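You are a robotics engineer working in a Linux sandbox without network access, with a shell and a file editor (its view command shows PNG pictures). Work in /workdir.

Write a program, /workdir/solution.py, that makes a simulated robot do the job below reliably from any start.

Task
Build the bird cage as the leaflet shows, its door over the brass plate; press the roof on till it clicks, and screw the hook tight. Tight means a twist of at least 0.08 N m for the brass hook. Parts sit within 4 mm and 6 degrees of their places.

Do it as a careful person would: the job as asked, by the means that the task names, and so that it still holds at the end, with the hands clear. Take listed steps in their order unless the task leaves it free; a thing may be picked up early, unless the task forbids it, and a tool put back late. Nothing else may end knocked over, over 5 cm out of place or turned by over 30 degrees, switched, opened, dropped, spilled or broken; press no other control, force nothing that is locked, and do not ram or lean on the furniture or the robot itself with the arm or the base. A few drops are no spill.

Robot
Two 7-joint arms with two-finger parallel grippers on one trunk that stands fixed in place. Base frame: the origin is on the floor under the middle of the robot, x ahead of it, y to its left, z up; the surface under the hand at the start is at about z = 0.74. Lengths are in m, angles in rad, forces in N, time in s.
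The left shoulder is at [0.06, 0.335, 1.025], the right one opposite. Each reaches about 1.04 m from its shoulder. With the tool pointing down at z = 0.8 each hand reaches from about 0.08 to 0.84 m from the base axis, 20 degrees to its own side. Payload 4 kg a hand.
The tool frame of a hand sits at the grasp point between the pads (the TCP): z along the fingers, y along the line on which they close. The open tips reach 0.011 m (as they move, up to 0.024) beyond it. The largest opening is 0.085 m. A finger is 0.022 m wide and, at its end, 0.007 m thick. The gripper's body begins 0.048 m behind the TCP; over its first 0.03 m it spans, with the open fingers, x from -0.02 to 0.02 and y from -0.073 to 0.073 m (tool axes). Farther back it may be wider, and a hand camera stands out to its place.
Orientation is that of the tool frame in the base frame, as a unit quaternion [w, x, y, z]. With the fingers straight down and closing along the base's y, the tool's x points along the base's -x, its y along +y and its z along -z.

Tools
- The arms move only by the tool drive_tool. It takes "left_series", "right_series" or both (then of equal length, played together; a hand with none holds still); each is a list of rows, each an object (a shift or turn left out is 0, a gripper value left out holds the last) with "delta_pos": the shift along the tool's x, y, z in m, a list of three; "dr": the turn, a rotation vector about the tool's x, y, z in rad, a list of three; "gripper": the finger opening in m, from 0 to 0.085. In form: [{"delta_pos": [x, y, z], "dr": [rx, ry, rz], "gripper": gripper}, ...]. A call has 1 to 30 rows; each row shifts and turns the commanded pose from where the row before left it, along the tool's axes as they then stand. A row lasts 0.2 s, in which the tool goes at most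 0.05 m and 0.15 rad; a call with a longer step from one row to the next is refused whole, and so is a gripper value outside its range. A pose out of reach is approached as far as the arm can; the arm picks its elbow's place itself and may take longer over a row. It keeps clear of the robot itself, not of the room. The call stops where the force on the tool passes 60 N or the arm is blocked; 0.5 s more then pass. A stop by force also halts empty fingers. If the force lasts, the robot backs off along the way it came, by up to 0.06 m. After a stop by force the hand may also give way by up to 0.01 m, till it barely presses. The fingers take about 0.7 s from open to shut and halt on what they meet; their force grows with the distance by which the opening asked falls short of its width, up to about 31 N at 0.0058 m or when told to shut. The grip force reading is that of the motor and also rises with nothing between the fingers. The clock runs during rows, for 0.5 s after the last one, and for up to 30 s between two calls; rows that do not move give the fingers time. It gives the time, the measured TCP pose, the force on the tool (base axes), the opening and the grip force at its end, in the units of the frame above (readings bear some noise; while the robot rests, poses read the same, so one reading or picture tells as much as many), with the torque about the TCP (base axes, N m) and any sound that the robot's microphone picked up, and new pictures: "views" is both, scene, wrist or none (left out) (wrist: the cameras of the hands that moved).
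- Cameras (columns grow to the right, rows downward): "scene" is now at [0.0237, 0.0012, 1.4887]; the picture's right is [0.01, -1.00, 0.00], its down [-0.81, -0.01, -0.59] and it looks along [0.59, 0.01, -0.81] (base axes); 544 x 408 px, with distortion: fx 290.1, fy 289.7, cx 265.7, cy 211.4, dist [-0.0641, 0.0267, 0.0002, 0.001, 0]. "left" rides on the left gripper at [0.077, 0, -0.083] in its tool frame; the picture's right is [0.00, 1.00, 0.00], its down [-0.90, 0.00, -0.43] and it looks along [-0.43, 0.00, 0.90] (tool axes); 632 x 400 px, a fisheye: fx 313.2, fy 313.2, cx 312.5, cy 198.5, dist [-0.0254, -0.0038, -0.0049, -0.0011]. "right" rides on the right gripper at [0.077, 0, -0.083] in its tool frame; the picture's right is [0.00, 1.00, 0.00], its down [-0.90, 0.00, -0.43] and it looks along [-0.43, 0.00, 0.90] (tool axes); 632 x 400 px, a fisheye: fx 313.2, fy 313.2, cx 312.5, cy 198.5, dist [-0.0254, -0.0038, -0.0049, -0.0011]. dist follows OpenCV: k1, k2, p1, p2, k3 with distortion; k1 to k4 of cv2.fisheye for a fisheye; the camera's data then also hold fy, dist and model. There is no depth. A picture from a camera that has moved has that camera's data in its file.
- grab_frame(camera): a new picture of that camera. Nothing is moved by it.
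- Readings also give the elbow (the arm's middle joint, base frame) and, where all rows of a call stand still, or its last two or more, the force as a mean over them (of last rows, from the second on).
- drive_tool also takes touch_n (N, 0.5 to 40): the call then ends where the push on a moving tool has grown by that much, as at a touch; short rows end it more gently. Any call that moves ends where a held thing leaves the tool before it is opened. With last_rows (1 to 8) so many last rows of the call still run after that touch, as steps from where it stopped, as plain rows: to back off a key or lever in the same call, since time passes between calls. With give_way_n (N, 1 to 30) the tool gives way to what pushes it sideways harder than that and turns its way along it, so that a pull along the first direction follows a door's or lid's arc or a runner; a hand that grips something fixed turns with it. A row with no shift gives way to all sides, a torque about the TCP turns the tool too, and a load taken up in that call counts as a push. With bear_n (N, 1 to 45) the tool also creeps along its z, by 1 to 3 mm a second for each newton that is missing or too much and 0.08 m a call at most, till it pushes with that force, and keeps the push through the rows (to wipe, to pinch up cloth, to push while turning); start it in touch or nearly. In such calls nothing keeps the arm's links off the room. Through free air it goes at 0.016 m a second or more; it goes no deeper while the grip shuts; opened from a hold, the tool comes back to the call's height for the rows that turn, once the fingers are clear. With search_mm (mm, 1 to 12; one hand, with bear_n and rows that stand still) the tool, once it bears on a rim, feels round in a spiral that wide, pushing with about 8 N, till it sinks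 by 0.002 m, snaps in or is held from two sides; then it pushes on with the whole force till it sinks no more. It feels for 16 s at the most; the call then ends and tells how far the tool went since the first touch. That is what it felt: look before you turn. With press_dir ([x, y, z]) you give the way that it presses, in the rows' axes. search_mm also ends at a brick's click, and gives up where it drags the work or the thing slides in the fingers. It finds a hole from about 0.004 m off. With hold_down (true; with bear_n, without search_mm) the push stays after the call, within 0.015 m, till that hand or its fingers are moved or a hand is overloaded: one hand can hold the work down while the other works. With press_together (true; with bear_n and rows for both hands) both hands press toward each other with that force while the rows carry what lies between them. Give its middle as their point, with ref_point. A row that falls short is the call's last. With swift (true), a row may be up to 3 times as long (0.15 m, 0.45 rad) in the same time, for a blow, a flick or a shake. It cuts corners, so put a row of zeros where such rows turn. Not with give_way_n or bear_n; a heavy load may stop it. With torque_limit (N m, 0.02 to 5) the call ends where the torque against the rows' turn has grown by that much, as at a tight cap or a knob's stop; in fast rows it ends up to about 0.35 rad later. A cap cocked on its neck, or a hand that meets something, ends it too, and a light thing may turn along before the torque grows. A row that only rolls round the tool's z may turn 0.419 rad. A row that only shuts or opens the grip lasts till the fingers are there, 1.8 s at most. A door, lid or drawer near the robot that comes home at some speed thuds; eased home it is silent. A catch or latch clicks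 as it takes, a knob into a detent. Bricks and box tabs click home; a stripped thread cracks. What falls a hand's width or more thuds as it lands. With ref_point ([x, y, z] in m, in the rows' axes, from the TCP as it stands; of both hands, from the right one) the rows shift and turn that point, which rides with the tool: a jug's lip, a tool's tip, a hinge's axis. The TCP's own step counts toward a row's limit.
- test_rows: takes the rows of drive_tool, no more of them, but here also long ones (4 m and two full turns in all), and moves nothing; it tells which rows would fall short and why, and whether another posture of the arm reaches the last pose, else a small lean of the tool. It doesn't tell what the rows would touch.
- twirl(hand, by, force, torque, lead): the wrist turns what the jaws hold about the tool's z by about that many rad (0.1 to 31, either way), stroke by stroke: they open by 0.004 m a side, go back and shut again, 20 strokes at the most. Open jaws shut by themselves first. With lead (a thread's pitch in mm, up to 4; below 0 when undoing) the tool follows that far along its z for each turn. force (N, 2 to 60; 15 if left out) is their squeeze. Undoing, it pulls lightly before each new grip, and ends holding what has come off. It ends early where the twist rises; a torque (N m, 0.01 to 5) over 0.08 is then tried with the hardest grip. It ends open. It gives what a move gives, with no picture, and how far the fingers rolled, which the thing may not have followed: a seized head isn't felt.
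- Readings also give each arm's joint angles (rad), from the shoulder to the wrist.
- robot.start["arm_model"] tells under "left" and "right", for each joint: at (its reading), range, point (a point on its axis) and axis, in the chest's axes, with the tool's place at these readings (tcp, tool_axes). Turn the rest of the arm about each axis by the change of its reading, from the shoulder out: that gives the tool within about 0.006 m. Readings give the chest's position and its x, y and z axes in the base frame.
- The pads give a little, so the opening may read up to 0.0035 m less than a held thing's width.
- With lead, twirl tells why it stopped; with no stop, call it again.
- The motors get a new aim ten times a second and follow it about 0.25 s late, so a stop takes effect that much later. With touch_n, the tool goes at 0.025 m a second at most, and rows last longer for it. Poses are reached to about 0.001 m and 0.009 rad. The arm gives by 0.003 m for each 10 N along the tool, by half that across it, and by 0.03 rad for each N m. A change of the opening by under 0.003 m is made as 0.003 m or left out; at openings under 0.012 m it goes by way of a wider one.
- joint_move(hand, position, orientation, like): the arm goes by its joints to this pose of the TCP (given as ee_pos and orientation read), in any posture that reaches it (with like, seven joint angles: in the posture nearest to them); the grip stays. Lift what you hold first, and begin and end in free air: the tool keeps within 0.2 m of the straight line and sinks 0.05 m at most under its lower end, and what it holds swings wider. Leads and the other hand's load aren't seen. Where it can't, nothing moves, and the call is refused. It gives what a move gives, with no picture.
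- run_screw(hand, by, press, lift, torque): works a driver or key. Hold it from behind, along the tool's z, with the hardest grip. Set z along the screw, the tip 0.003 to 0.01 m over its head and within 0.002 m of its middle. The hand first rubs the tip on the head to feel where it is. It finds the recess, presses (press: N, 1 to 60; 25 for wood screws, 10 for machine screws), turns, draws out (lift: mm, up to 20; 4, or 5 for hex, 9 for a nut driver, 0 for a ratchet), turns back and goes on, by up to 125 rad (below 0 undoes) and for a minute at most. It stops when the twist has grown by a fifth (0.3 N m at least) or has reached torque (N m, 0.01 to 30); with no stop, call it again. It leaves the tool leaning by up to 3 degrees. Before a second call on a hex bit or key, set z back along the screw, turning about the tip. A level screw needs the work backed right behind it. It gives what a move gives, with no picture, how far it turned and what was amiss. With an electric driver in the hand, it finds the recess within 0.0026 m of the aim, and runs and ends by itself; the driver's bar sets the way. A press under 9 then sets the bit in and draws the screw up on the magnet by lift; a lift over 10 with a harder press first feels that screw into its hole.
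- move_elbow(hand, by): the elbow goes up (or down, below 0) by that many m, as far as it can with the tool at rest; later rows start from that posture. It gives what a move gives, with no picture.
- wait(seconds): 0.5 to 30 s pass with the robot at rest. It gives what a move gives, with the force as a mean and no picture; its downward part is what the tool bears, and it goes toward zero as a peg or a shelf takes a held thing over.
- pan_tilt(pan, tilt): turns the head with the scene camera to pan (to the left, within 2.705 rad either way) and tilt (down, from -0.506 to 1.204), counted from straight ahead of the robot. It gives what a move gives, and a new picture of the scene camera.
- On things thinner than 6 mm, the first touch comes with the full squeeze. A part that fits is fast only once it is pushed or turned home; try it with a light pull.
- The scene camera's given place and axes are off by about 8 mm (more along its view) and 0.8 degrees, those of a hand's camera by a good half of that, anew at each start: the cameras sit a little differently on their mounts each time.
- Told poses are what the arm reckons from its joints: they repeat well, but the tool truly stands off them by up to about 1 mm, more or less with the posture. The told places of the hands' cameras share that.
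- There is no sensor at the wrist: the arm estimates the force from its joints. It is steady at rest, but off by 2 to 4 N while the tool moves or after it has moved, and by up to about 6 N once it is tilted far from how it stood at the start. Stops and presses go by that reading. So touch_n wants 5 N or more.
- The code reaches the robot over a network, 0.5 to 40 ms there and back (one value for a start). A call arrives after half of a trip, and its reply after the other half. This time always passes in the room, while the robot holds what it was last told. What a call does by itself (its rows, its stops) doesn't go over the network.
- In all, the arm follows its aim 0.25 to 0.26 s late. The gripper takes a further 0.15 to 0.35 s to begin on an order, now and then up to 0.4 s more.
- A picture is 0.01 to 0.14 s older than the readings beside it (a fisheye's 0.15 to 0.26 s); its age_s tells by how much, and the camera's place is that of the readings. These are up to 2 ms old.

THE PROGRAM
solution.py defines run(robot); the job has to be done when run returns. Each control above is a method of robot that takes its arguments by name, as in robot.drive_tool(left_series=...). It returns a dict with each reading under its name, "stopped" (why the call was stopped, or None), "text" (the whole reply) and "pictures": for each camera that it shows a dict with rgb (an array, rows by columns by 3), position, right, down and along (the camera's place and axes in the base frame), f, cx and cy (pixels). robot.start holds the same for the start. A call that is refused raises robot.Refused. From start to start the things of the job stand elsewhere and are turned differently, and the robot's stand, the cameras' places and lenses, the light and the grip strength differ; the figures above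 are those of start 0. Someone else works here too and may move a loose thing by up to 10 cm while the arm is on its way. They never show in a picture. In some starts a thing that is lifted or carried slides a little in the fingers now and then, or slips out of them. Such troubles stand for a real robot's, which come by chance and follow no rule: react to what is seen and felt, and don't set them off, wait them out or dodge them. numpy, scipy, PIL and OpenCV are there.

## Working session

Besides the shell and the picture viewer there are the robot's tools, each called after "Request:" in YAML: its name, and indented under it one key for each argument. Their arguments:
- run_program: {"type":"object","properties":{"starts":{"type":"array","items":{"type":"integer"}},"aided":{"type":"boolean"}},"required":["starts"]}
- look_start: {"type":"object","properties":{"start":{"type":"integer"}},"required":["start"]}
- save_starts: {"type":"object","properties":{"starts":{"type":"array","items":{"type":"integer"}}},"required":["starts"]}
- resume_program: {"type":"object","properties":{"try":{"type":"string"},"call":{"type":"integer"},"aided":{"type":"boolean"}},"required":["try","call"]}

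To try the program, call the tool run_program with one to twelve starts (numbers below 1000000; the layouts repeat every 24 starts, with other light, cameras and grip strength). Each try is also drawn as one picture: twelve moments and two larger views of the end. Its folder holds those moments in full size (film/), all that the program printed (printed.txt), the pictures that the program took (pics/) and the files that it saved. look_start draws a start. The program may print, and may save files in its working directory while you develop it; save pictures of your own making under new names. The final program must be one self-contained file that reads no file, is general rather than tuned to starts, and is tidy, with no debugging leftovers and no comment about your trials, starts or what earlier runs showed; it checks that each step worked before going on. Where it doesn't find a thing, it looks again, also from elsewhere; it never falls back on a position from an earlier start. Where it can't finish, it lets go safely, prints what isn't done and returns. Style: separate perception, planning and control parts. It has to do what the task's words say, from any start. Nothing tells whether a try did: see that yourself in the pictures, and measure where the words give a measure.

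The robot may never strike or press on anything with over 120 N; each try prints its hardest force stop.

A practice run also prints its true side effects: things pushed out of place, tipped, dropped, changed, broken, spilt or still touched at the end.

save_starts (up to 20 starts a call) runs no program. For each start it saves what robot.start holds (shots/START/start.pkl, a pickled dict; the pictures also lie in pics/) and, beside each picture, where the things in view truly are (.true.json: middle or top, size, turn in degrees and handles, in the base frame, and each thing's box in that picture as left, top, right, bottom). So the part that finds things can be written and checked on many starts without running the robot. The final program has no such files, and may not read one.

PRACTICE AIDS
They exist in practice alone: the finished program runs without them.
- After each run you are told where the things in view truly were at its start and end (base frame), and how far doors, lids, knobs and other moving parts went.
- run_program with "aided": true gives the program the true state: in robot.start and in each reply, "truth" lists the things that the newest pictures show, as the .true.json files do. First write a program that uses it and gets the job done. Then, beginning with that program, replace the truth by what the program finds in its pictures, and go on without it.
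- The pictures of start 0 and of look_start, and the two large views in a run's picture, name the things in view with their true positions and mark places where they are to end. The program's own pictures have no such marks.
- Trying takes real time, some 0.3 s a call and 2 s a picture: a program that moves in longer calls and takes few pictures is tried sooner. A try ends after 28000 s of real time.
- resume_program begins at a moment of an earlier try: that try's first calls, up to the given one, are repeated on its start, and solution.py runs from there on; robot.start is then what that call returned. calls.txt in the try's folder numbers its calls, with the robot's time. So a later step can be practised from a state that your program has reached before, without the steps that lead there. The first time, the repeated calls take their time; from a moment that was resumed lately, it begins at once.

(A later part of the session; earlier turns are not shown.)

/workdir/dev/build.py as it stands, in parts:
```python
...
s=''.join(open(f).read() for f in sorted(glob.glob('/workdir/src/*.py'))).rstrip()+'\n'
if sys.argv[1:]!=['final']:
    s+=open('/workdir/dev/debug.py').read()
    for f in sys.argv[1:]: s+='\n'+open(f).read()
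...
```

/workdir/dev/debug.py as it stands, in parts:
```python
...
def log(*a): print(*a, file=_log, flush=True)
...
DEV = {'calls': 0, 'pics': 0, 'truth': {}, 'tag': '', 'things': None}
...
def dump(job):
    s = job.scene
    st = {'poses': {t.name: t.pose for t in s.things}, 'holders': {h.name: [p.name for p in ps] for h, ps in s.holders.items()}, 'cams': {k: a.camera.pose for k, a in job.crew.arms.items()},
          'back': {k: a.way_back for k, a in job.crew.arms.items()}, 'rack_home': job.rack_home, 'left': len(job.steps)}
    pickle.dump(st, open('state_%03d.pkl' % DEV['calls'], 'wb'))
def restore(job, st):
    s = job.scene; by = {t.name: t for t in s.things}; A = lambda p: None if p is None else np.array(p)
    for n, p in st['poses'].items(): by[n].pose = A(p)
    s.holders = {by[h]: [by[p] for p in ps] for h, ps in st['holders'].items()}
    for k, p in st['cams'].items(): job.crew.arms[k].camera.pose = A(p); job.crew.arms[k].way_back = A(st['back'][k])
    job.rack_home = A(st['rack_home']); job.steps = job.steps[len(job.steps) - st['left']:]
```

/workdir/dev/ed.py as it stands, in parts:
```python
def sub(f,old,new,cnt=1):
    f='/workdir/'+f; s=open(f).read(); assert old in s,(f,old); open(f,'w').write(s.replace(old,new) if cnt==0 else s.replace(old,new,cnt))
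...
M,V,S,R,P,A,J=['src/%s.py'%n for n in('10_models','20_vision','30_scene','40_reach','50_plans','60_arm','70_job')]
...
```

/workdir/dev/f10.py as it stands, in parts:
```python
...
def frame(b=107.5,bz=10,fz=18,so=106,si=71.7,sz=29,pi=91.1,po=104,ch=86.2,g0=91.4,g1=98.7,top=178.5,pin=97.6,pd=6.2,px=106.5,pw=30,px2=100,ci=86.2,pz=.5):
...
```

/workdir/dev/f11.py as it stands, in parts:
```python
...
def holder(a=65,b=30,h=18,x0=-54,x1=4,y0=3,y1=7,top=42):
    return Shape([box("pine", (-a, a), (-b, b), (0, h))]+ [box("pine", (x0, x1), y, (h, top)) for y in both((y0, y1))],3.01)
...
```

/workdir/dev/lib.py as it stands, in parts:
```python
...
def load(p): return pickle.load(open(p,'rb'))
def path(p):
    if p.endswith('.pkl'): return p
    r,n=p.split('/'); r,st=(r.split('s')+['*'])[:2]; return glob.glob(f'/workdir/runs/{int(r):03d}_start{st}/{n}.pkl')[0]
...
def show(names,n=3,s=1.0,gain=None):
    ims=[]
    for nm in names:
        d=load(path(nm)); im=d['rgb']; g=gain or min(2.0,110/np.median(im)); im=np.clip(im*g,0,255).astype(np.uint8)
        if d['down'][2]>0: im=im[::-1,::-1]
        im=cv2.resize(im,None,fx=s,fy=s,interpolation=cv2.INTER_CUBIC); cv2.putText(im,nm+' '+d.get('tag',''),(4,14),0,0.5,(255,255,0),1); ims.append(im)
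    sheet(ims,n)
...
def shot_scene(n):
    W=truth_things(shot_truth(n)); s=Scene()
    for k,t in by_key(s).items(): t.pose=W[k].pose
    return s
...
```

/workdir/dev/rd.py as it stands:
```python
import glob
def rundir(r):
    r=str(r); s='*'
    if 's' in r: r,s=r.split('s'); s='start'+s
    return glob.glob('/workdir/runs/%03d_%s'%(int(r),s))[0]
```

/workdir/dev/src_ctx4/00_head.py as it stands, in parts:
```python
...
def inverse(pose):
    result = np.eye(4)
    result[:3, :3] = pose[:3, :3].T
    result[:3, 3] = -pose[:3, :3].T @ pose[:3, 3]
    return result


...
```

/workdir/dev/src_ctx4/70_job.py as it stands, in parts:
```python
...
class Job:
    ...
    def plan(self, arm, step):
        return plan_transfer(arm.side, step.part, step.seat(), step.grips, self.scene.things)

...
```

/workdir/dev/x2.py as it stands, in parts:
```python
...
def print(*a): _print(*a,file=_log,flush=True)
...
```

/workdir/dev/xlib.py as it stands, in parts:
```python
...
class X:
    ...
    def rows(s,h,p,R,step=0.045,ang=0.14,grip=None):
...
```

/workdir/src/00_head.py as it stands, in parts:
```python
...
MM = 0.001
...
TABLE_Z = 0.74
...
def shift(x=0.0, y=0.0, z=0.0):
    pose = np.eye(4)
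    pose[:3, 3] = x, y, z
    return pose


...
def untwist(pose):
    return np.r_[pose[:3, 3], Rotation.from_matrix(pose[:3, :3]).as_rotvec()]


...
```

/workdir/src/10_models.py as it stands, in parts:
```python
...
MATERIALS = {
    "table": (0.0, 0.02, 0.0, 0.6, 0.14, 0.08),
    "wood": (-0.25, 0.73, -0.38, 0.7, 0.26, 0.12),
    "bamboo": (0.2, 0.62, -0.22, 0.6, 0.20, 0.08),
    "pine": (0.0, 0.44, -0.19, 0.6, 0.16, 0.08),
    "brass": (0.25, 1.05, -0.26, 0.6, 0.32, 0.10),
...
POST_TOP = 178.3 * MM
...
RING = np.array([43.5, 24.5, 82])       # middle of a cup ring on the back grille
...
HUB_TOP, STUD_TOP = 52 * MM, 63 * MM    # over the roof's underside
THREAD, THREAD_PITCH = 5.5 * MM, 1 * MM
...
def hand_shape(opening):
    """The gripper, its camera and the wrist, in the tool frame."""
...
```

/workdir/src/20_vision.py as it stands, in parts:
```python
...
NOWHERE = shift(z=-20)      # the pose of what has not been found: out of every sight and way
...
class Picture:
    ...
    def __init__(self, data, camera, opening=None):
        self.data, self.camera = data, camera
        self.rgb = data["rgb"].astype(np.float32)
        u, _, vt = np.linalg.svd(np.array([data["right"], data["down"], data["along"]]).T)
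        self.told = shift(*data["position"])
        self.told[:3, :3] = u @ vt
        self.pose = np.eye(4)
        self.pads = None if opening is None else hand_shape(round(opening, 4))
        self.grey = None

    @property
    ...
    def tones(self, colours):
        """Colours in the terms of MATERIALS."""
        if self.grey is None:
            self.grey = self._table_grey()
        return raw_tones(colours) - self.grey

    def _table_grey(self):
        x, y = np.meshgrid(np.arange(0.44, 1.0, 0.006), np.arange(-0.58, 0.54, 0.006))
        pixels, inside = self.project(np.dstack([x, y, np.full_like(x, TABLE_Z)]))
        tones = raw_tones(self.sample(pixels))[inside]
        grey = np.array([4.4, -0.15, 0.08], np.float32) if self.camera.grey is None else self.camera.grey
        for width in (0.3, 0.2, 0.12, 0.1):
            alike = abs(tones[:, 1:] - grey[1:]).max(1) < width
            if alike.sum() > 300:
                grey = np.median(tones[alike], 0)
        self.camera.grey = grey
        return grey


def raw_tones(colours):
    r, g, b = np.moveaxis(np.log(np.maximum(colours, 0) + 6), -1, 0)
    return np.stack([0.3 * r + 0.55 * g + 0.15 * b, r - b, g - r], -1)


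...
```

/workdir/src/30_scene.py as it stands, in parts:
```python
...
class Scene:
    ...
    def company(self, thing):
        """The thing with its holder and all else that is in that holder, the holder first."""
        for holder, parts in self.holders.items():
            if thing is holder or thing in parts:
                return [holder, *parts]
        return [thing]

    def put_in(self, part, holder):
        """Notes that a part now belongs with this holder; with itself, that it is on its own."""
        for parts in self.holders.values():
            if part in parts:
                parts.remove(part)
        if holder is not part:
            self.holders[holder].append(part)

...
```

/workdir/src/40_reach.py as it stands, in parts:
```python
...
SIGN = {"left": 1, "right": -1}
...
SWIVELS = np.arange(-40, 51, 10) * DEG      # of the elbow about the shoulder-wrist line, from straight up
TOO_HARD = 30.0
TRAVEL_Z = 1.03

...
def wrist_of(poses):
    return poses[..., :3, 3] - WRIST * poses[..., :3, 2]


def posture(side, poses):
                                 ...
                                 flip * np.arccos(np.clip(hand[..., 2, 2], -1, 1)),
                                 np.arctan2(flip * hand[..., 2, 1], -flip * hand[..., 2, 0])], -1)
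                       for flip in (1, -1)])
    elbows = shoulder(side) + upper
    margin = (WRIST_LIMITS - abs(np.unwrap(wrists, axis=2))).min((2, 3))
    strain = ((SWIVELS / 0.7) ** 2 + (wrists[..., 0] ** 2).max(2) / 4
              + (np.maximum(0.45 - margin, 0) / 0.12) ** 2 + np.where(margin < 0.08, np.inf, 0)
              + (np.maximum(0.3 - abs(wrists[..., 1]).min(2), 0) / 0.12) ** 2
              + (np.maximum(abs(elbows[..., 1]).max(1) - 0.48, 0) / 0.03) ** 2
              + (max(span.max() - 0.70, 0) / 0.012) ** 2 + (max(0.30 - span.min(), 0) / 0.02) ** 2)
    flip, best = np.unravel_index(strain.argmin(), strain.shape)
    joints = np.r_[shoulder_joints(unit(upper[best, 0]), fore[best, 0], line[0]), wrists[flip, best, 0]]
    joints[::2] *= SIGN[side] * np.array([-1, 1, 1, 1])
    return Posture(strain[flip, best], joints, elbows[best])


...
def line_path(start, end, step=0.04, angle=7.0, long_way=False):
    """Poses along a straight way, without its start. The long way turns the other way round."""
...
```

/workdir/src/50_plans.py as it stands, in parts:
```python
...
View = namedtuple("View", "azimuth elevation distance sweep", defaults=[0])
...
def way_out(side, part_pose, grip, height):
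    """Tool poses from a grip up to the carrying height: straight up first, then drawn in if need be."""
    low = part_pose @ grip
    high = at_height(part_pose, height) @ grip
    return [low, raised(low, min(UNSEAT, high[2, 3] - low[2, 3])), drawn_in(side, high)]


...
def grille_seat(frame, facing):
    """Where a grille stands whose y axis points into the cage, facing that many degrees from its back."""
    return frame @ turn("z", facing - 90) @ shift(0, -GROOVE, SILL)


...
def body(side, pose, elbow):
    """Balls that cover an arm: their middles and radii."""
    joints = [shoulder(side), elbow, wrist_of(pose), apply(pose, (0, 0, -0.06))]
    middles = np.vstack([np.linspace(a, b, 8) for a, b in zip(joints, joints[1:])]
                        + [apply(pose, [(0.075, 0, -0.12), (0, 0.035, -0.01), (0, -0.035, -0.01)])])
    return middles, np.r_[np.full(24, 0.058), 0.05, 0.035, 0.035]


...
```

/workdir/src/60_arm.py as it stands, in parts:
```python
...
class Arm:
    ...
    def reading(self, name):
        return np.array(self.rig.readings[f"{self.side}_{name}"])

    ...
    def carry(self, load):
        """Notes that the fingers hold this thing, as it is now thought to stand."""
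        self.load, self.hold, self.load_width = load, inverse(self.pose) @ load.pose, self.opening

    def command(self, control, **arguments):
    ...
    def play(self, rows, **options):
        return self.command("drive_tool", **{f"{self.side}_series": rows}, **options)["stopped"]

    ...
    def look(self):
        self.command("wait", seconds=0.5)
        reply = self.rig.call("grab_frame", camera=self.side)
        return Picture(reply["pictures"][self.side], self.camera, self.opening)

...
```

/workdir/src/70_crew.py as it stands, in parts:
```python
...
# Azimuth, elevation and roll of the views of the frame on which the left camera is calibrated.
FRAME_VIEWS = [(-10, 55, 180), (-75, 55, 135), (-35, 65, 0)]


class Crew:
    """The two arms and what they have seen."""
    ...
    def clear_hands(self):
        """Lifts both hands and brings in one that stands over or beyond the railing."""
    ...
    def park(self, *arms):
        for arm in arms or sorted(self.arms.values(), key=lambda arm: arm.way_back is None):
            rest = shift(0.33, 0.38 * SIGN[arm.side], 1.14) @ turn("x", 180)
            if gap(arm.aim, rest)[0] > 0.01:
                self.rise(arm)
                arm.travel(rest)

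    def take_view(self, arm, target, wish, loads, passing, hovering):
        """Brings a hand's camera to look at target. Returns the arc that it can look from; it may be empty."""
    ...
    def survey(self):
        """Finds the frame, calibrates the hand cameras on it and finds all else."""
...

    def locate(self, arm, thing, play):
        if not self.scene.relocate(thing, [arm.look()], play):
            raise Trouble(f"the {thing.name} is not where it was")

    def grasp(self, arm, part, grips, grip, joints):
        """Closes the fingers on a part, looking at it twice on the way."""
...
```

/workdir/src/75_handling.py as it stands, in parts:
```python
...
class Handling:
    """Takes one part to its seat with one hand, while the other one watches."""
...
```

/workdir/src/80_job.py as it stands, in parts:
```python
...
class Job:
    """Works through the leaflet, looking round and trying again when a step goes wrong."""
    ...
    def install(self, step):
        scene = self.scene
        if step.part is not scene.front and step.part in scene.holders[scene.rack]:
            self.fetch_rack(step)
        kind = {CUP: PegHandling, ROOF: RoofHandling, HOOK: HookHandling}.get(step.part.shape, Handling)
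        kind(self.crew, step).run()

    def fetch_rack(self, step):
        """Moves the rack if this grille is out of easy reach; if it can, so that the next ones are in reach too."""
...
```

```bash
cd /workdir && cat > dev/t1.py <<'E'
exec(open('/workdir/dev/lib.py').read())
show(['33s10/p022','33s10/p023','33s10/p024','33s10/p027','33s10/p028','33s10/p032'],2,1.2)
E
OMP_NUM_THREADS=1 python3 dev/t1.py 2>&1 | tail -3 || true; cd dev && OMP_NUM_THREADS=1 python3 t1.py; grep -n "TROUBLE\|left the tool" ../runs/033_start11/log.txt; grep -n "#34[0-9] \|#35[0-9] \|#36[0-9] \|#16[5-9] \|#17[0-2] " ../runs/033_start11/log.txt | cut -c1-200
```

```text
234:      >> stopped in row 7 (left hand): the held thing left the tool; the commanded pose is now the measured one
235:TROUBLE the second side grille slipped out of the fingers #170
468:      >> stopped in row 9 (right hand): the held thing left the tool; the commanded pose is now the measured one
469:TROUBLE the first seed cup slipped out of the fingers #348
530:TROUBLE not found: first seed cup #398
223:  #166 p039 left run second side grille
229:  #167 l drive 1  [0.7523, 0.2089, 0.9387] F [1.6, 1.5, 1.5] [-0.26, 0.49, 0.22] w 0.03 q [ 0.52  0.87  0.25  1.06  0.43  1.01 -1.34] ey 0.18 t 365.4
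230:  #168 l drive 8 {'touch_n': 9} [0.769, 0.2249, 0.9056] F [2.0, -1.6, 2.5] [0.0, 0.52, 0.48] w 0.03 q [ 0.48  0.92  0.26  1.05  0.42  0.95 -1.33] ey 0.18 t 367.6
231:  #169 l drive 1  [0.769, 0.2248, 0.9057] F [1.9, -1.5, 2.5] [-0.01, 0.5, 0.47] w 0.0059 q [ 0.48  0.92  0.26  1.05  0.42  0.95 -1.33] ey 0.18 t 368.9
233:  #170 l drive 12  [0.7686, 0.225, 0.9743] F [0.6, 0.1, -1.0] [0.12, 0.21, 0.19] w 0.0 q [ 0.47  0.86  0.24  0.95  0.4   1.09 -1.25] ey 0.19 t 370.9
237:  #171 l drive 2  [0.7684, 0.2248, 1.0299] F [1.0, -0.1, -0.2] [0.04, 0.25, 0.17] w 0.0 q [ 0.46  0.83  0.23  0.82  0.38  1.23 -1.18] ey 0.20 t 371.8
238:  #172 l joint 0  [0.3302, 0.3802, 1.1403] F [-0.6, 1.6, -0.2] [-0.11, 0.08, 0.16] w 0.0 q [-0.17 -0.09  0.02  1.65  0.    1.59  0.18] ey 0.33 t 376.4
458:  #341 p081 right run first seed cup
460:  #342 r drive 6  [0.571, -0.1992, 0.8208] F [0.1, 1.5, 2.3] [-0.38, 0.07, -0.11] w 0.0605 q [-0.1   0.89 -0.04  1.45 -0.63  1.09  2.25] ey -0.37 t 700.7
461:  #344 p082 right run first seed cup
463:  #345 r drive 1  [0.5706, -0.1992, 0.8112] F [0.6, 1.7, 2.8] [-0.49, 0.09, 0.03] w 0.0601 q [-0.1   0.9  -0.05  1.46 -0.63  1.08  2.25] ey -0.37 t 702.6
464:  #346 r drive 8 {'touch_n': 9} [0.5658, -0.1766, 0.7783] F [0.8, 2.1, 1.5] [-0.34, 0.09, 0.03] w 0.0601 q [-0.08  0.95 -0.07  1.49 -0.65  0.99  2.27] ey -0.36 t 704.8
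465:  #347 r drive 1  [0.5662, -0.1767, 0.7782] F [0.6, 2.2, 1.5] [-0.34, 0.13, 0.02] w 0.0359 q [-0.08  0.95 -0.07  1.49 -0.65  0.99  2.27] ey -0.36 t 706.8
467:  #348 r drive 12  [0.5657, -0.1772, 0.9075] F [0.4, 0.7, 2.8] [-0.26, 0.09, 0.12] w 0.0226 q [-0.07  0.74 -0.05  1.42 -0.6   1.21  2.1 ] ey -0.35 t 709.0
471:  #349 r drive 4  [0.5652, -0.1778, 1.0308] F [-0.2, 2.6, 2.1] [-0.54, -0.02, -0.06] w 0.0 q [-0.07  0.61 -0.06  1.23 -0.56  1.48  1.92] ey -0.35 t 710.5
472:  #350 r joint 0  [0.3299, -0.3803, 1.1401] F [-0.5, 0.9, 2.0] [-0.26, 0.13, 0.05] w 0.0 q [-0.09 -0.1   0.09  1.65  0.01  1.59  0.18] ey -0.33 t 716.2
473:  #351 l drive 1  [0.3303, 0.3799, 1.1404] F [-1.0, -0.7, -1.3] [0.13, 0.0, 0.22] w 0.085 q [-0.1  -0.1   0.07  1.65  0.01  1.59  0.17] ey 0.33 t 717.7
474:  #352 l joint 0  [0.4607, 0.2796, 1.0471] F [-1.5, -0.7, -1.6] [0.08, -0.04, 0.26] w 0.085 q [ 0.13 -0.09 -0.06  2.08  0.16  0.63 -0.3 ] ey 0.34 t 721.2
475:  #354 p083 left around
476:  #355 l joint 0  [0.5985, 0.2496, 1.077] F [-2.3, 0.6, -0.2] [-0.11, -0.04, 0.22] w 0.085 q [ 0.16  0.17 -0.07  1.78  0.28  0.57 -0.42] ey 0.32 t 723.9
477:  #357 p084 left around
478:  #358 l joint 0  [0.3301, 0.3799, 1.1406] F [0.6, -0.6, -2.9] [0.29, 0.16, 0.02] w 0.085 q [-0.08 -0.1   0.09  1.65  0.01  1.59  0.18] ey 0.33 t 728.7
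479:  #359 r drive 1  [0.3301, -0.3802, 1.1401] F [-1.0, 1.2, 2.0] [-0.32, 0.06, 0.1] w 0.085 q [-0.09 -0.1   0.09  1.65  0.01  1.59  0.18] ey -0.33 t 730.2
480:  #360 r joint 0  [0.4609, -0.2796, 1.0478] F [-1.3, 2.2, 1.4] [-0.34, 0.02, -0.09] w 0.085 q [ 0.16 -0.09 -0.03  2.08  0.16  0.64 -0.3 ] ey -0.34 t 733.7
481:  #362 p085 right around
482:  #363 r joint 0  [0.5984, -0.2498, 1.078] F [-1.9, 1.8, 0.9] [-0.35, 0.17, -0.04] w 0.085 q [ 0.19  0.16 -0.04  1.79  0.27  0.57 -0.41] ey -0.32 t 736.5
483:  #365 p086 right around
484:  #366 r joint 0  [0.3294, -0.3804, 1.1404] F [-1.0, 2.2, 1.3] [-0.42, -0.04, -0.03] w 0.085 q [-0.18 -0.1   0.01  1.65 -0.    1.59  0.19] ey -0.33 t 741.2
492:  #367 l drive 1  [0.33, 0.3802, 1.1402] F [0.0, 0.3, -1.7] [0.12, 0.09, 0.06] w 0.085 q [-0.08 -0.1   0.09  1.65  0.01  1.59  0.18] ey 0.33 t 772.0
493:  #368 l joint 0  [0.4589, 0.1295, 1.0678] F [-0.2, 0.0, -0.7] [-0.12, 0.18, 0.13] w 0.085 q [ 0.67  0.05 -0.02  1.87  0.45  0.85 -0.93] ey 0.32 t 775.9
```

View /workdir/pics/v.png

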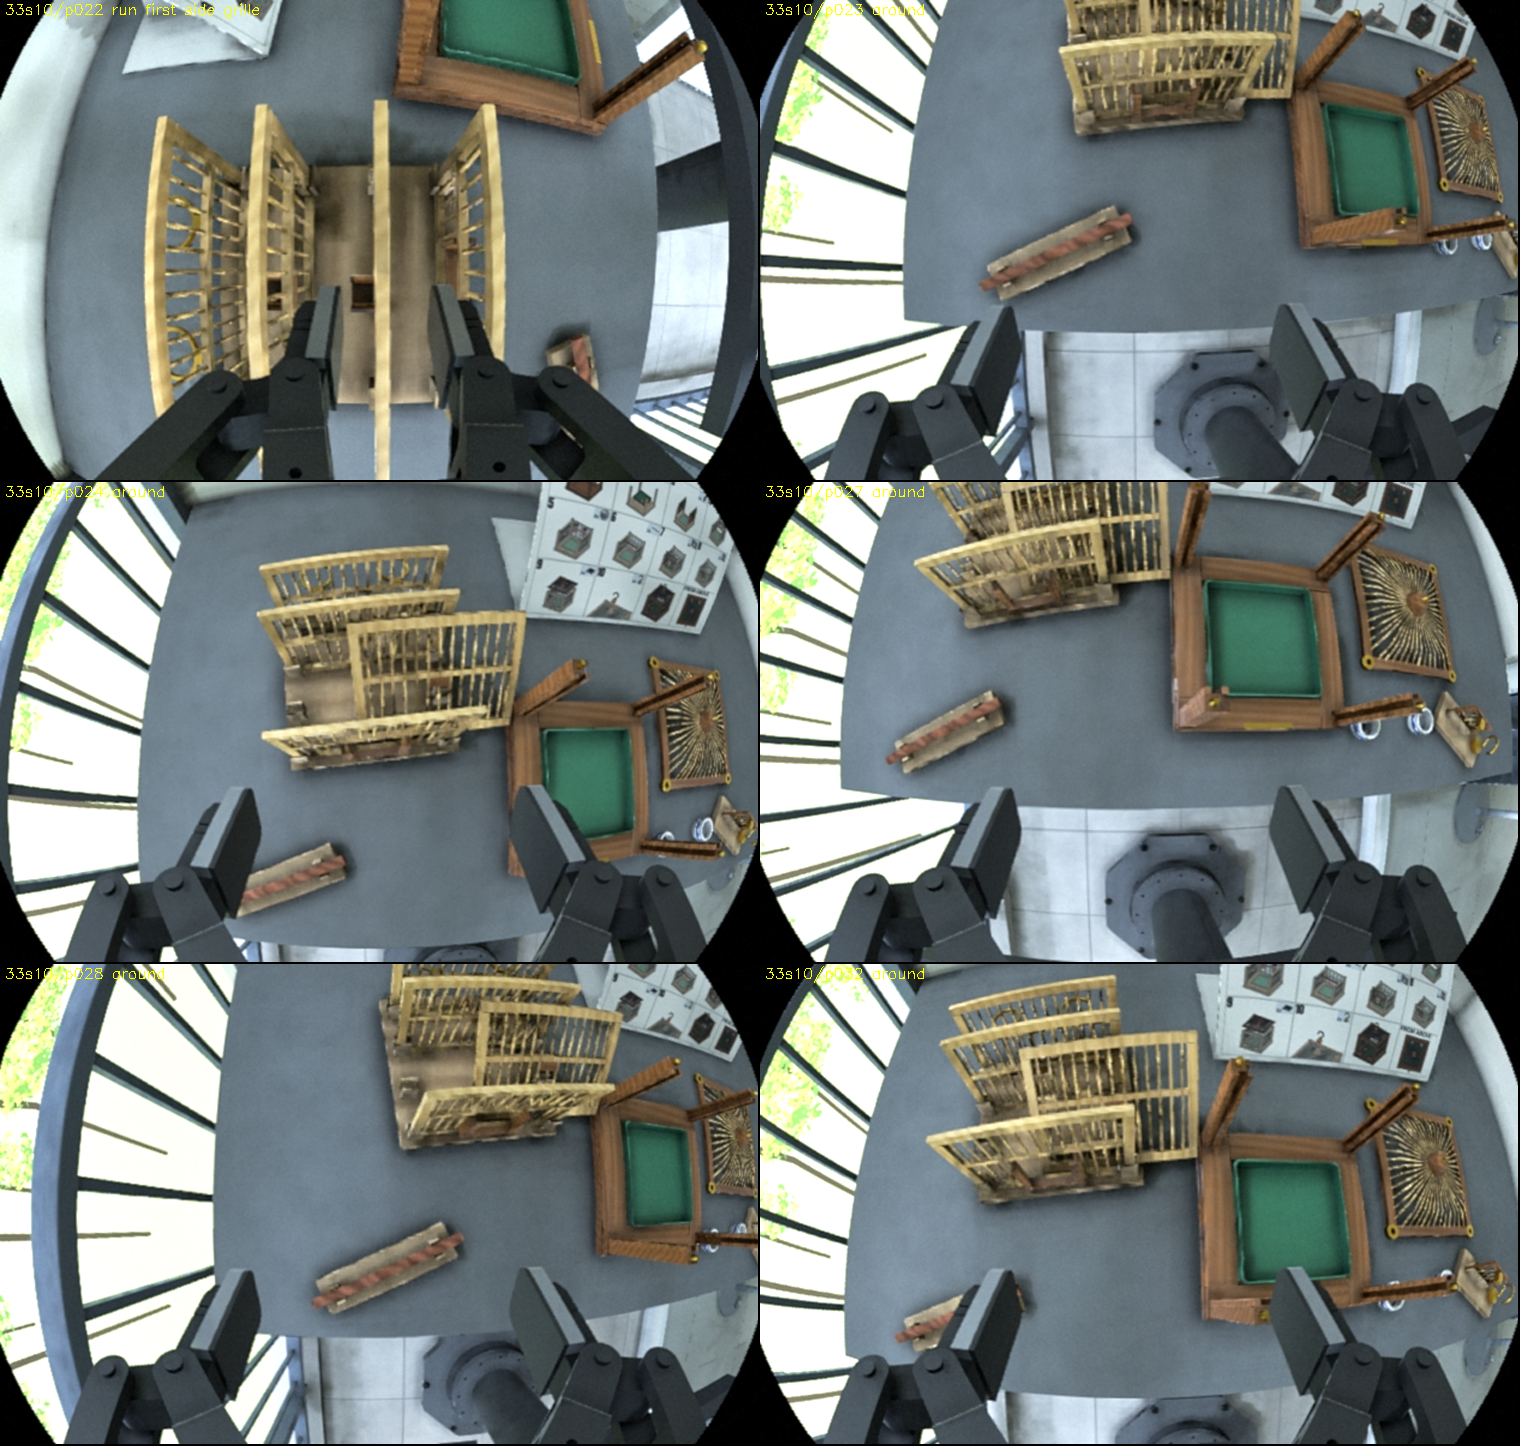

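```bash
cd /workdir && cat > dev/t1.py <<'E'
exec(open('/workdir/dev/lib.py').read())
show(['33s11/p082','33s11/p085','33s11/p086','33s11/p089'],2,1.3)
for n in ('33s11/p085','33s10/p024'):
    for t in load(path(n))['truth']: print(t)
E
cd dev && OMP_NUM_THREADS=1 python3 t1.py
```

```text
{'name': 'side grille', 'centre': [0.616, -0.108, 0.844], 'size': [0.18, 0.02, 0.148], 'yaw': 0.0, 'tilt': 0, 'foot_top_z': [0.77, 0.918]}
{'name': 'side grille', 'centre': [0.615, 0.067, 0.844], 'size': [0.18, 0.02, 0.148], 'yaw': 180.0, 'tilt': 0, 'foot_top_z': [0.77, 0.918]}
{'name': 'back grille', 'centre': [0.69, -0.021, 0.844], 'size': [0.18, 0.047, 0.148], 'yaw': 90.0, 'tilt': 0, 'foot_top_z': [0.77, 0.918]}
{'name': 'front grille', 'centre': [0.668, 0.265, 0.832], 'size': [0.18, 0.016, 0.148], 'yaw': -102.0, 'tilt': 0, 'foot_top_z': [0.758, 0.906]}
{'name': 'sliding door', 'centre': [0.515, -0.345, 0.794], 'size': [0.058, 0.022, 0.072], 'yaw': -99.0, 'tilt': 1, 'foot_top_z': [0.758, 0.83]}
{'name': 'floor pan', 'centre': [0.616, -0.019, 0.769], 'size': [0.14, 0.14, 0.022], 'yaw': -90.0, 'tilt': 0, 'foot_top_z': [0.758, 0.78]}
{'name': 'wooden perch', 'centre': [0.485, 0.384, 0.772], 'size': [0.18, 0.012, 0.012], 'yaw': -107.0, 'tilt': 0, 'foot_top_z': [0.766, 0.778]}
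{'name': 'seed cup', 'centre': [0.463, -0.163, 0.755], 'size': [0.037, 0.037, 0.031], 'yaw': -66.0, 'tilt': 0, 'foot_top_z': [0.74, 0.771]}
{'name': 'seed cup', 'centre': [0.562, -0.151, 0.758], 'size': [0.037, 0.037, 0.031], 'yaw': 40.0, 'tilt': 68, 'foot_top_z': [0.728, 0.788]}
{'name': 'cage roof', 'centre': [0.716, -0.314, 0.771], 'size': [0.216, 0.216, 0.063], 'yaw': -88.0, 'tilt': 0, 'foot_top_z': [0.74, 0.803]}
{'name': 'brass hook', 'centre': [0.513, -0.416, 0.79], 'size': [0.038, 0.026, 0.063], 'yaw': -9.0, 'tilt': 0, 'foot_top_z': [0.758, 0.821]}
{'name': 'door holder', 'centre': [0.52, -0.371, 0.761], 'size': [0.13, 0.06, 0.042], 'yaw': -99.0, 'tilt': 0, 'foot_top_z': [0.74, 0.782]}
{'name': 'cage frame', 'centre': [0.615, -0.02, 0.834], 'size': [0.216, 0.216, 0.189], 'yaw': -90.0, 'tilt': 0, 'foot_top_z': [0.74, 0.929]}
{'name': 'perch holder', 'centre': [0.485, 0.384, 0.757], 'size': [0.16, 0.044, 0.034], 'yaw': -107.0, 'tilt': 0, 'foot_top_z': [0.74, 0.774]}
{'name': 'side grille', 'centre': [0.737, 0.185, 0.812], 'size': [0.18, 0.02, 0.148], 'yaw': -84.0, 'tilt': 39, 'foot_top_z': [0.749, 0.876]}
{'name': 'side grille', 'centre': [0.78, 0.266, 0.832], 'size': [0.18, 0.02, 0.148], 'yaw': -83.0, 'tilt': 2, 'foot_top_z': [0.758, 0.906]}
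{'name': 'back grille', 'centre': [0.846, 0.273, 0.832], 'size': [0.18, 0.047, 0.148], 'yaw': -83.0, 'tilt': 0, 'foot_top_z': [0.758, 0.906]}
{'name': 'front grille', 'centre': [0.662, 0.252, 0.832], 'size': [0.18, 0.016, 0.148], 'yaw': -83.0, 'tilt': 0, 'foot_top_z': [0.758, 0.906]}
{'name': 'sliding door', 'centre': [0.509, -0.363, 0.794], 'size': [0.058, 0.022, 0.072], 'yaw': -126.0, 'tilt': 1, 'foot_top_z': [0.758, 0.83]}
{'name': 'floor pan', 'centre': [0.614, -0.019, 0.769], 'size': [0.14, 0.14, 0.022], 'yaw': -90.0, 'tilt': 0, 'foot_top_z': [0.758, 0.78]}
{'name': 'wooden perch', 'centre': [0.503, 0.368, 0.772], 'size': [0.18, 0.012, 0.012], 'yaw': -66.0, 'tilt': 0, 'foot_top_z': [0.766, 0.778]}
{'name': 'seed cup', 'centre': [0.512, -0.167, 0.755], 'size': [0.037, 0.037, 0.031], 'yaw': -108.0, 'tilt': 0, 'foot_top_z': [0.74, 0.771]}
{'name': 'seed cup', 'centre': [0.517, -0.278, 0.755], 'size': [0.037, 0.037, 0.031], 'yaw': -63.0, 'tilt': 0, 'foot_top_z': [0.74, 0.771]}
{'name': 'cage roof', 'centre': [0.693, -0.291, 0.771], 'size': [0.216, 0.216, 0.063], 'yaw': -92.0, 'tilt': 0, 'foot_top_z': [0.74, 0.803]}
{'name': 'brass hook', 'centre': [0.476, -0.425, 0.79], 'size': [0.038, 0.026, 0.063], 'yaw': -36.0, 'tilt': 0, 'foot_top_z': [0.758, 0.821]}
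{'name': 'perch holder', 'centre': [0.503, 0.368, 0.757], 'size': [0.16, 0.044, 0.034], 'yaw': -66.0, 'tilt': 0, 'foot_top_z': [0.74, 0.774]}
{'name': 'grille holder', 'centre': [0.752, 0.262, 0.765], 'size': [0.2, 0.2, 0.05], 'yaw': -83.0, 'tilt': 0, 'foot_top_z': [0.74, 0.79]}
{'name': 'cage frame', 'centre': [0.615, -0.02, 0.834], 'size': [0.216, 0.216, 0.189], 'yaw': -90.0, 'tilt': 0, 'foot_top_z': [0.74, 0.929]}
{'name': 'door holder', 'centre': [0.502, -0.388, 0.761], 'size': [0.13, 0.06, 0.042], 'yaw': -126.0, 'tilt': 0, 'foot_top_z': [0.74, 0.782]}
```

View /workdir/pics/v.png

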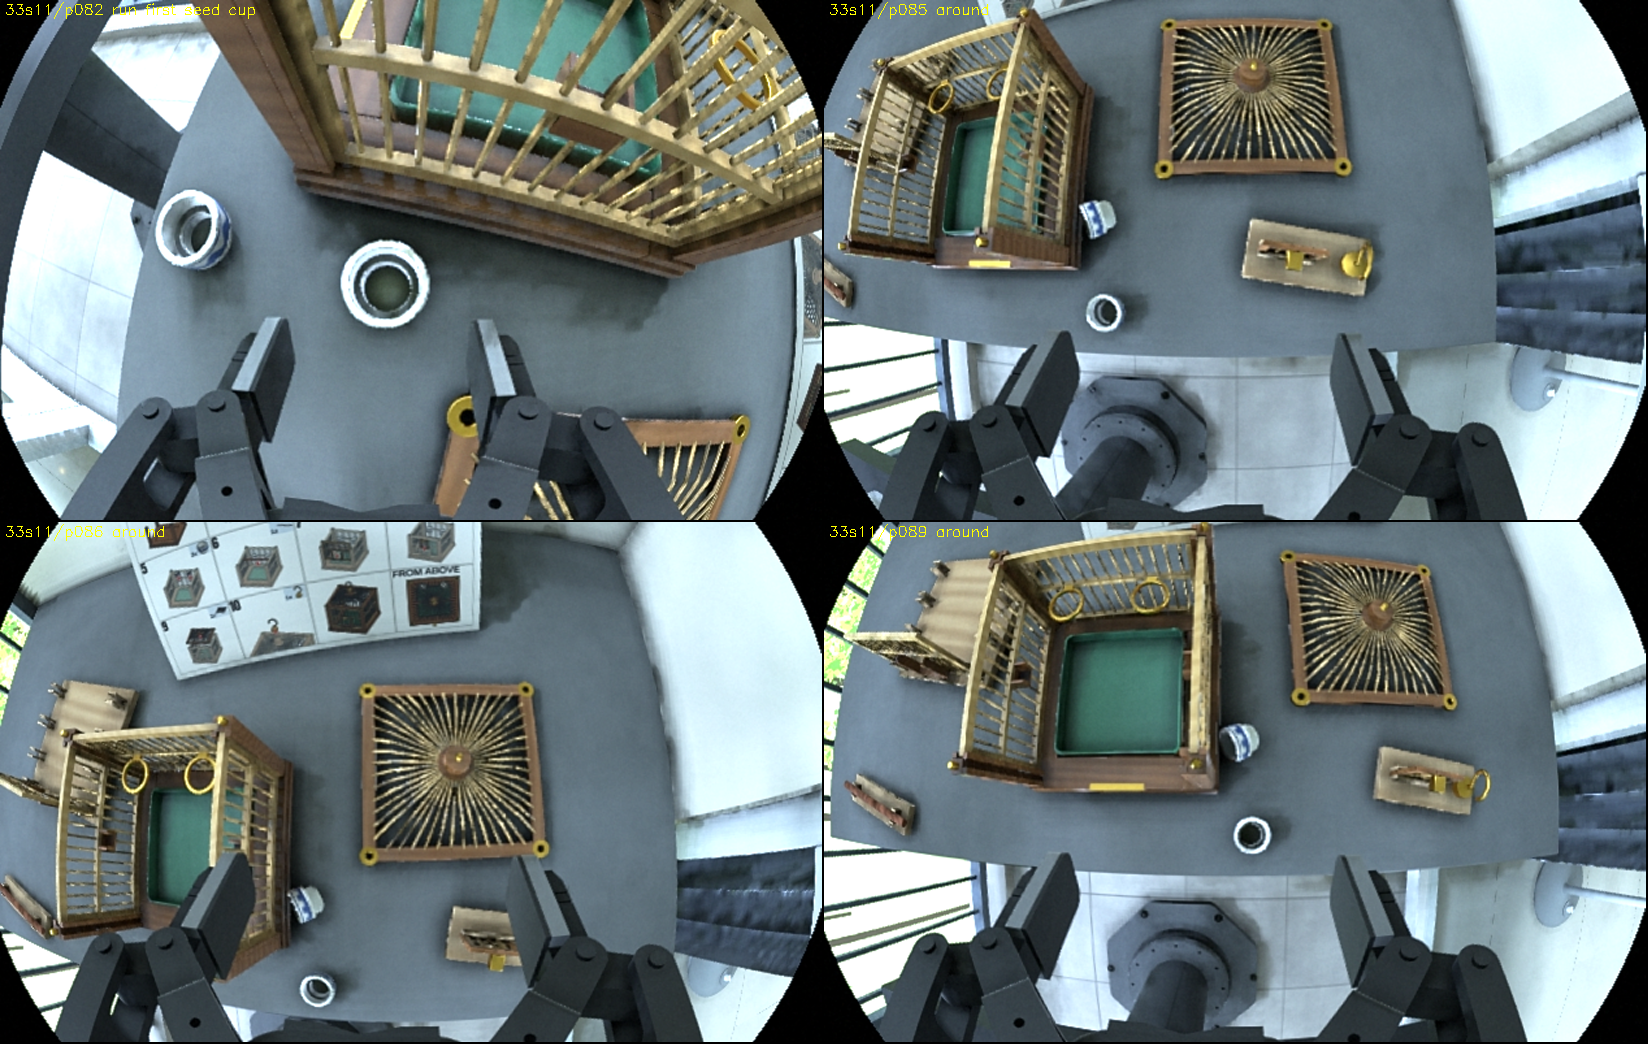

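```bash
cd /workdir && cat dev/ed.py dev/build.py && cat > dev/t2.py <<'E'
exec(open('dev/ed.py').read())
sub(V,'''        self.pads = None if opening is None else hand_shape(round(opening, 4))
        self.grey = None
''','''        self.pads = None if opening is None else hand_shape(round(opening, 4))
''')
sub(V,'''        """Colours in the terms of MATERIALS."""
        if self.grey is None:
            self.grey = self._table_grey()
        return raw_tones(colours) - self.grey
''','''        """Colours in the terms of MATERIALS. A camera's first picture, a view of the whole table, sets its grey."""
        if self.camera.grey is None:
            self.camera.grey = self._table_grey()
        return raw_tones(colours) - self.camera.grey
''')
sub(V,'''        grey = np.array([4.4, -0.15, 0.08], np.float32) if self.camera.grey is None else self.camera.grey
''','''        grey = np.array([4.4, -0.15, 0.08], np.float32)
''')
sub(V,'''        self.camera.grey = grey
        return grey''','''        return grey''')
D='dev/debug.py'
sub(D,"""'back': {k: a.way_back""","""'grey': {k: a.camera.grey for k, a in job.crew.arms.items()}, 'back': {k: a.way_back""")
sub(D,"""job.crew.arms[k].way_back = A(st['back'][k])""","""job.crew.arms[k].way_back = A(st['back'][k]); job.crew.arms[k].camera.grey = np.array(st['grey'][k], np.float32)""")
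E
python3 dev/t2.py; grep -l "left the tool" runs/*/log.txt; cat dev/e13.py | head -50
```

```text
def sub(f,old,new,cnt=1):
    f='/workdir/'+f; s=open(f).read(); assert old in s,(f,old); open(f,'w').write(s.replace(old,new) if cnt==0 else s.replace(old,new,cnt))
def cut(f,a,b,new):
    f='/workdir/'+f; s=open(f).read(); i=s.index(a); j=s.index(b,i) if b else len(s); open(f,'w').write(s[:i]+new+s[j:])
M,V,S,R,P,A,J=['src/%s.py'%n for n in('10_models','20_vision','30_scene','40_reach','50_plans','60_arm','70_job')]
C,H,J,Q='src/70_crew.py','src/75_handling.py','src/80_job.py','src/25_search.py'
"""build.py [final | experiment.py ...]"""
import glob,sys
s=''.join(open(f).read() for f in sorted(glob.glob('/workdir/src/*.py'))).rstrip()+'\n'
if sys.argv[1:]!=['final']:
    s+=open('/workdir/dev/debug.py').read()
    for f in sys.argv[1:]: s+='\n'+open(f).read()
compile(s,'solution.py','exec'); open('/workdir/solution.py','w').write(s); print(len(s.splitlines()),'lines')
runs/018_start0/log.txt
runs/033_start10/log.txt
runs/033_start11/log.txt
def run(robot):
    job = Job(robot); crew = job.crew; crew.clear_hands(); crew.park(); arm = crew.arms['left']
    grip = rail_grip(0, 35, -1); F = upright(0.615, -0.02, TABLE_Z, 0)
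    foot = raised(grille_seat(F, -90), 0.10); T = foot @ grip
    arm.travel(raised(T, 0.02)); arm.grip(0.006); out = []
    for k in range(16):
        if k % 4 != 3:
            arm.move(raised(T, 0.007), 0.005); arm.move(T, 0.0015, touch_n=6)
        before = arm.pose; P = arm.look(); out.append((arm.aim, before, arm.pose, arm.reading('joint angles')))
    pickle.dump(out, open('aims.pkl', 'wb'))
```

```bash
cd /workdir && cat > dev/t2.py <<'E'
exec(open('dev/ed.py').read())
sub(R,'''              + (np.maximum(abs(elbows[..., 1]).max(1) - 0.48, 0) / 0.03) ** 2
''','''              + (np.maximum(abs(elbows[..., 1]).max(1) - 0.48, 0) / 0.03) ** 2
              + (max((wrist_of(poses)[:, 1] * SIGN[side]).max() - ROOM[side], 0) / 0.008) ** 2
''')
sub(R,'''TOO_HARD = 30.0
''','''ROOM = {"left": 0.47, "right": 0.53}        # a wrist farther out comes near to the railing or the wall
TOO_HARD = 30.0
''')
sub(C,'''FRAME_VIEWS = [(-10, 55, 180), (-75, 55, 135), (-35, 65, 0)]
''','''FRAME_VIEWS = [(-10, 55, 180), (-75, 55, 135), (-35, 65, 0)]
# How a hand looks at the place where something fell.
SEARCH_VIEWS = [View(0, 85, 0.33), View(-60, 55, 0.3), View(0, 45, 0.3), View(60, 55, 0.3)]
''')
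sub(C,'''    def locate(self, arm, thing, play):''','''    def look_about(self, spot):
        """Pictures of a spot from all sides that the hands can reach."""
        pictures = []
        self.park()
        for arm in self.arms.values():
            other = self.other(arm)
            parked = body(other.side, other.pose, other.reading("elbow"))
            for wish in SEARCH_VIEWS:
                if self.take_view(arm, spot, wish, [], [], parked):
                    pictures.append(arm.look())
            self.park(arm)
        return pictures

    def locate(self, arm, thing, play):''')
E
python3 dev/t2.py
cat > dev/e14.py <<'E'
def run(robot):
    job = Job(robot); crew, s = job.crew, job.scene; crew.clear_hands(); crew.survey()
    seed = int(abs(s.rack.pose[0, 3]) * 1e4) + int(abs(s.rack.pose[1, 3]) * 1e4); rng = np.random.default_rng(seed)
    lay = {0: 0}
    by = {st.part: st for st in job.steps}; F = s.frame.pose
    back, front = grille_seat(F, 180), grille_seat(F, 0)
    for c, side in zip(s.cups, (1, -1)): by[c] = by[c]._replace(seat=lambda side=side: back @ shift(*(RING * (side, 1, 1) + (0, 1, -9.5)) * MM))
    by[s.door] = by[s.door]._replace(seat=lambda: front @ shift(0, -0.0063, 0.016))
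    by[s.hook] = by[s.hook]._replace(seat=lambda: F @ shift(z=POST_TOP + HUB_TOP + THREAD))
    records = []
    def drop(part):
        try:
            if part in s.holders[s.rack] and part is not s.front: job.fetch_rack(by[part])
            H = Handling(crew, by[part]); arm = H.arm
            crew.grasp(arm, part, H.step.grips, H.plan.start_turn @ H.plan.grip, H.plan.joints)
        except Trouble: return
        origin = part.pose; part.pose = part.pose @ H.plan.start_turn; arm.carry(part)
        low, free, high = way_out(arm.side, part.pose, H.plan.grip, H.height); way = line_path(low, free, 0.01) + line_path(free, high, 0.025)
        k = int(rng.integers(6, min(len(way), 11))); rows = []
        for pose in way[:k + 2]:
            step = untwist(inverse(arm.aim) @ pose); arm.aim = pose; rows.append({'delta_pos': step[:3].tolist(), 'dr': step[3:].tolist()})
        rows[k - 1]['gripper'] = H.step.grips.width + 0.004
        arm.load = None; log('== DROP', part.name, k); arm.play(rows); arm.command('wait', seconds=1.5)
        spot = np.r_[(arm.pose @ arm.hold)[:2, 3], TABLE_Z + 0.04]; holder = s.company(part)[0]; s.put_in(part, part); part.pose = origin
        DEV['tag'] = 'fallen ' + part.name; first = DEV['pics']; dump(job); call = DEV['calls']
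        crew.look_about(spot); DEV['tag'] = ''
        records.append(dict(name=part.name, spot=spot, origin=origin, pics=list(range(first, DEV['pics'])), call=call, holder=holder.name)); pickle.dump(records, open('drops.pkl', 'wb'))
        part.pose = NOWHERE
    grilles = [*s.sides, s.back, s.front]; which = WHICH[np.argmin([np.linalg.norm(s.rack.pose[:2, 3] - r) for r in RACKS])]
    drop(s.pan)
    for g in grilles[:which]:
        try: job.install(by[g])
        except Trouble: break
        job.steps = [st for st in job.steps if st.part is not g]
    for part in (grilles[which], *s.cups, s.perch, s.door, s.hook, s.roof): drop(part)
E
cat > dev/t1.py <<'E'
exec(open('/workdir/dev/lib.py').read())
R=[shot_scene(n).rack.pose[:2,3].round(3).tolist() for n in range(12)]
open('/workdir/dev/_w.py','w').write('RACKS = %r\nWHICH = [0,1,2,3,0,1,2,3,0,1,2,3]\n'%R); print(R)
E
cd dev; python3 t1.py; cd ..; python3 dev/build.py dev/_w.py dev/e14.py
```

```text
[[0.747, 0.219], [0.763, 0.239], [0.74, 0.209], [0.778, 0.232], [0.792, 0.275], [0.777, 0.289], [0.76, 0.228], [0.75, 0.247], [0.752, 0.251], [0.77, 0.278], [0.75, 0.263], [0.76, 0.243]]
2105 lines
```

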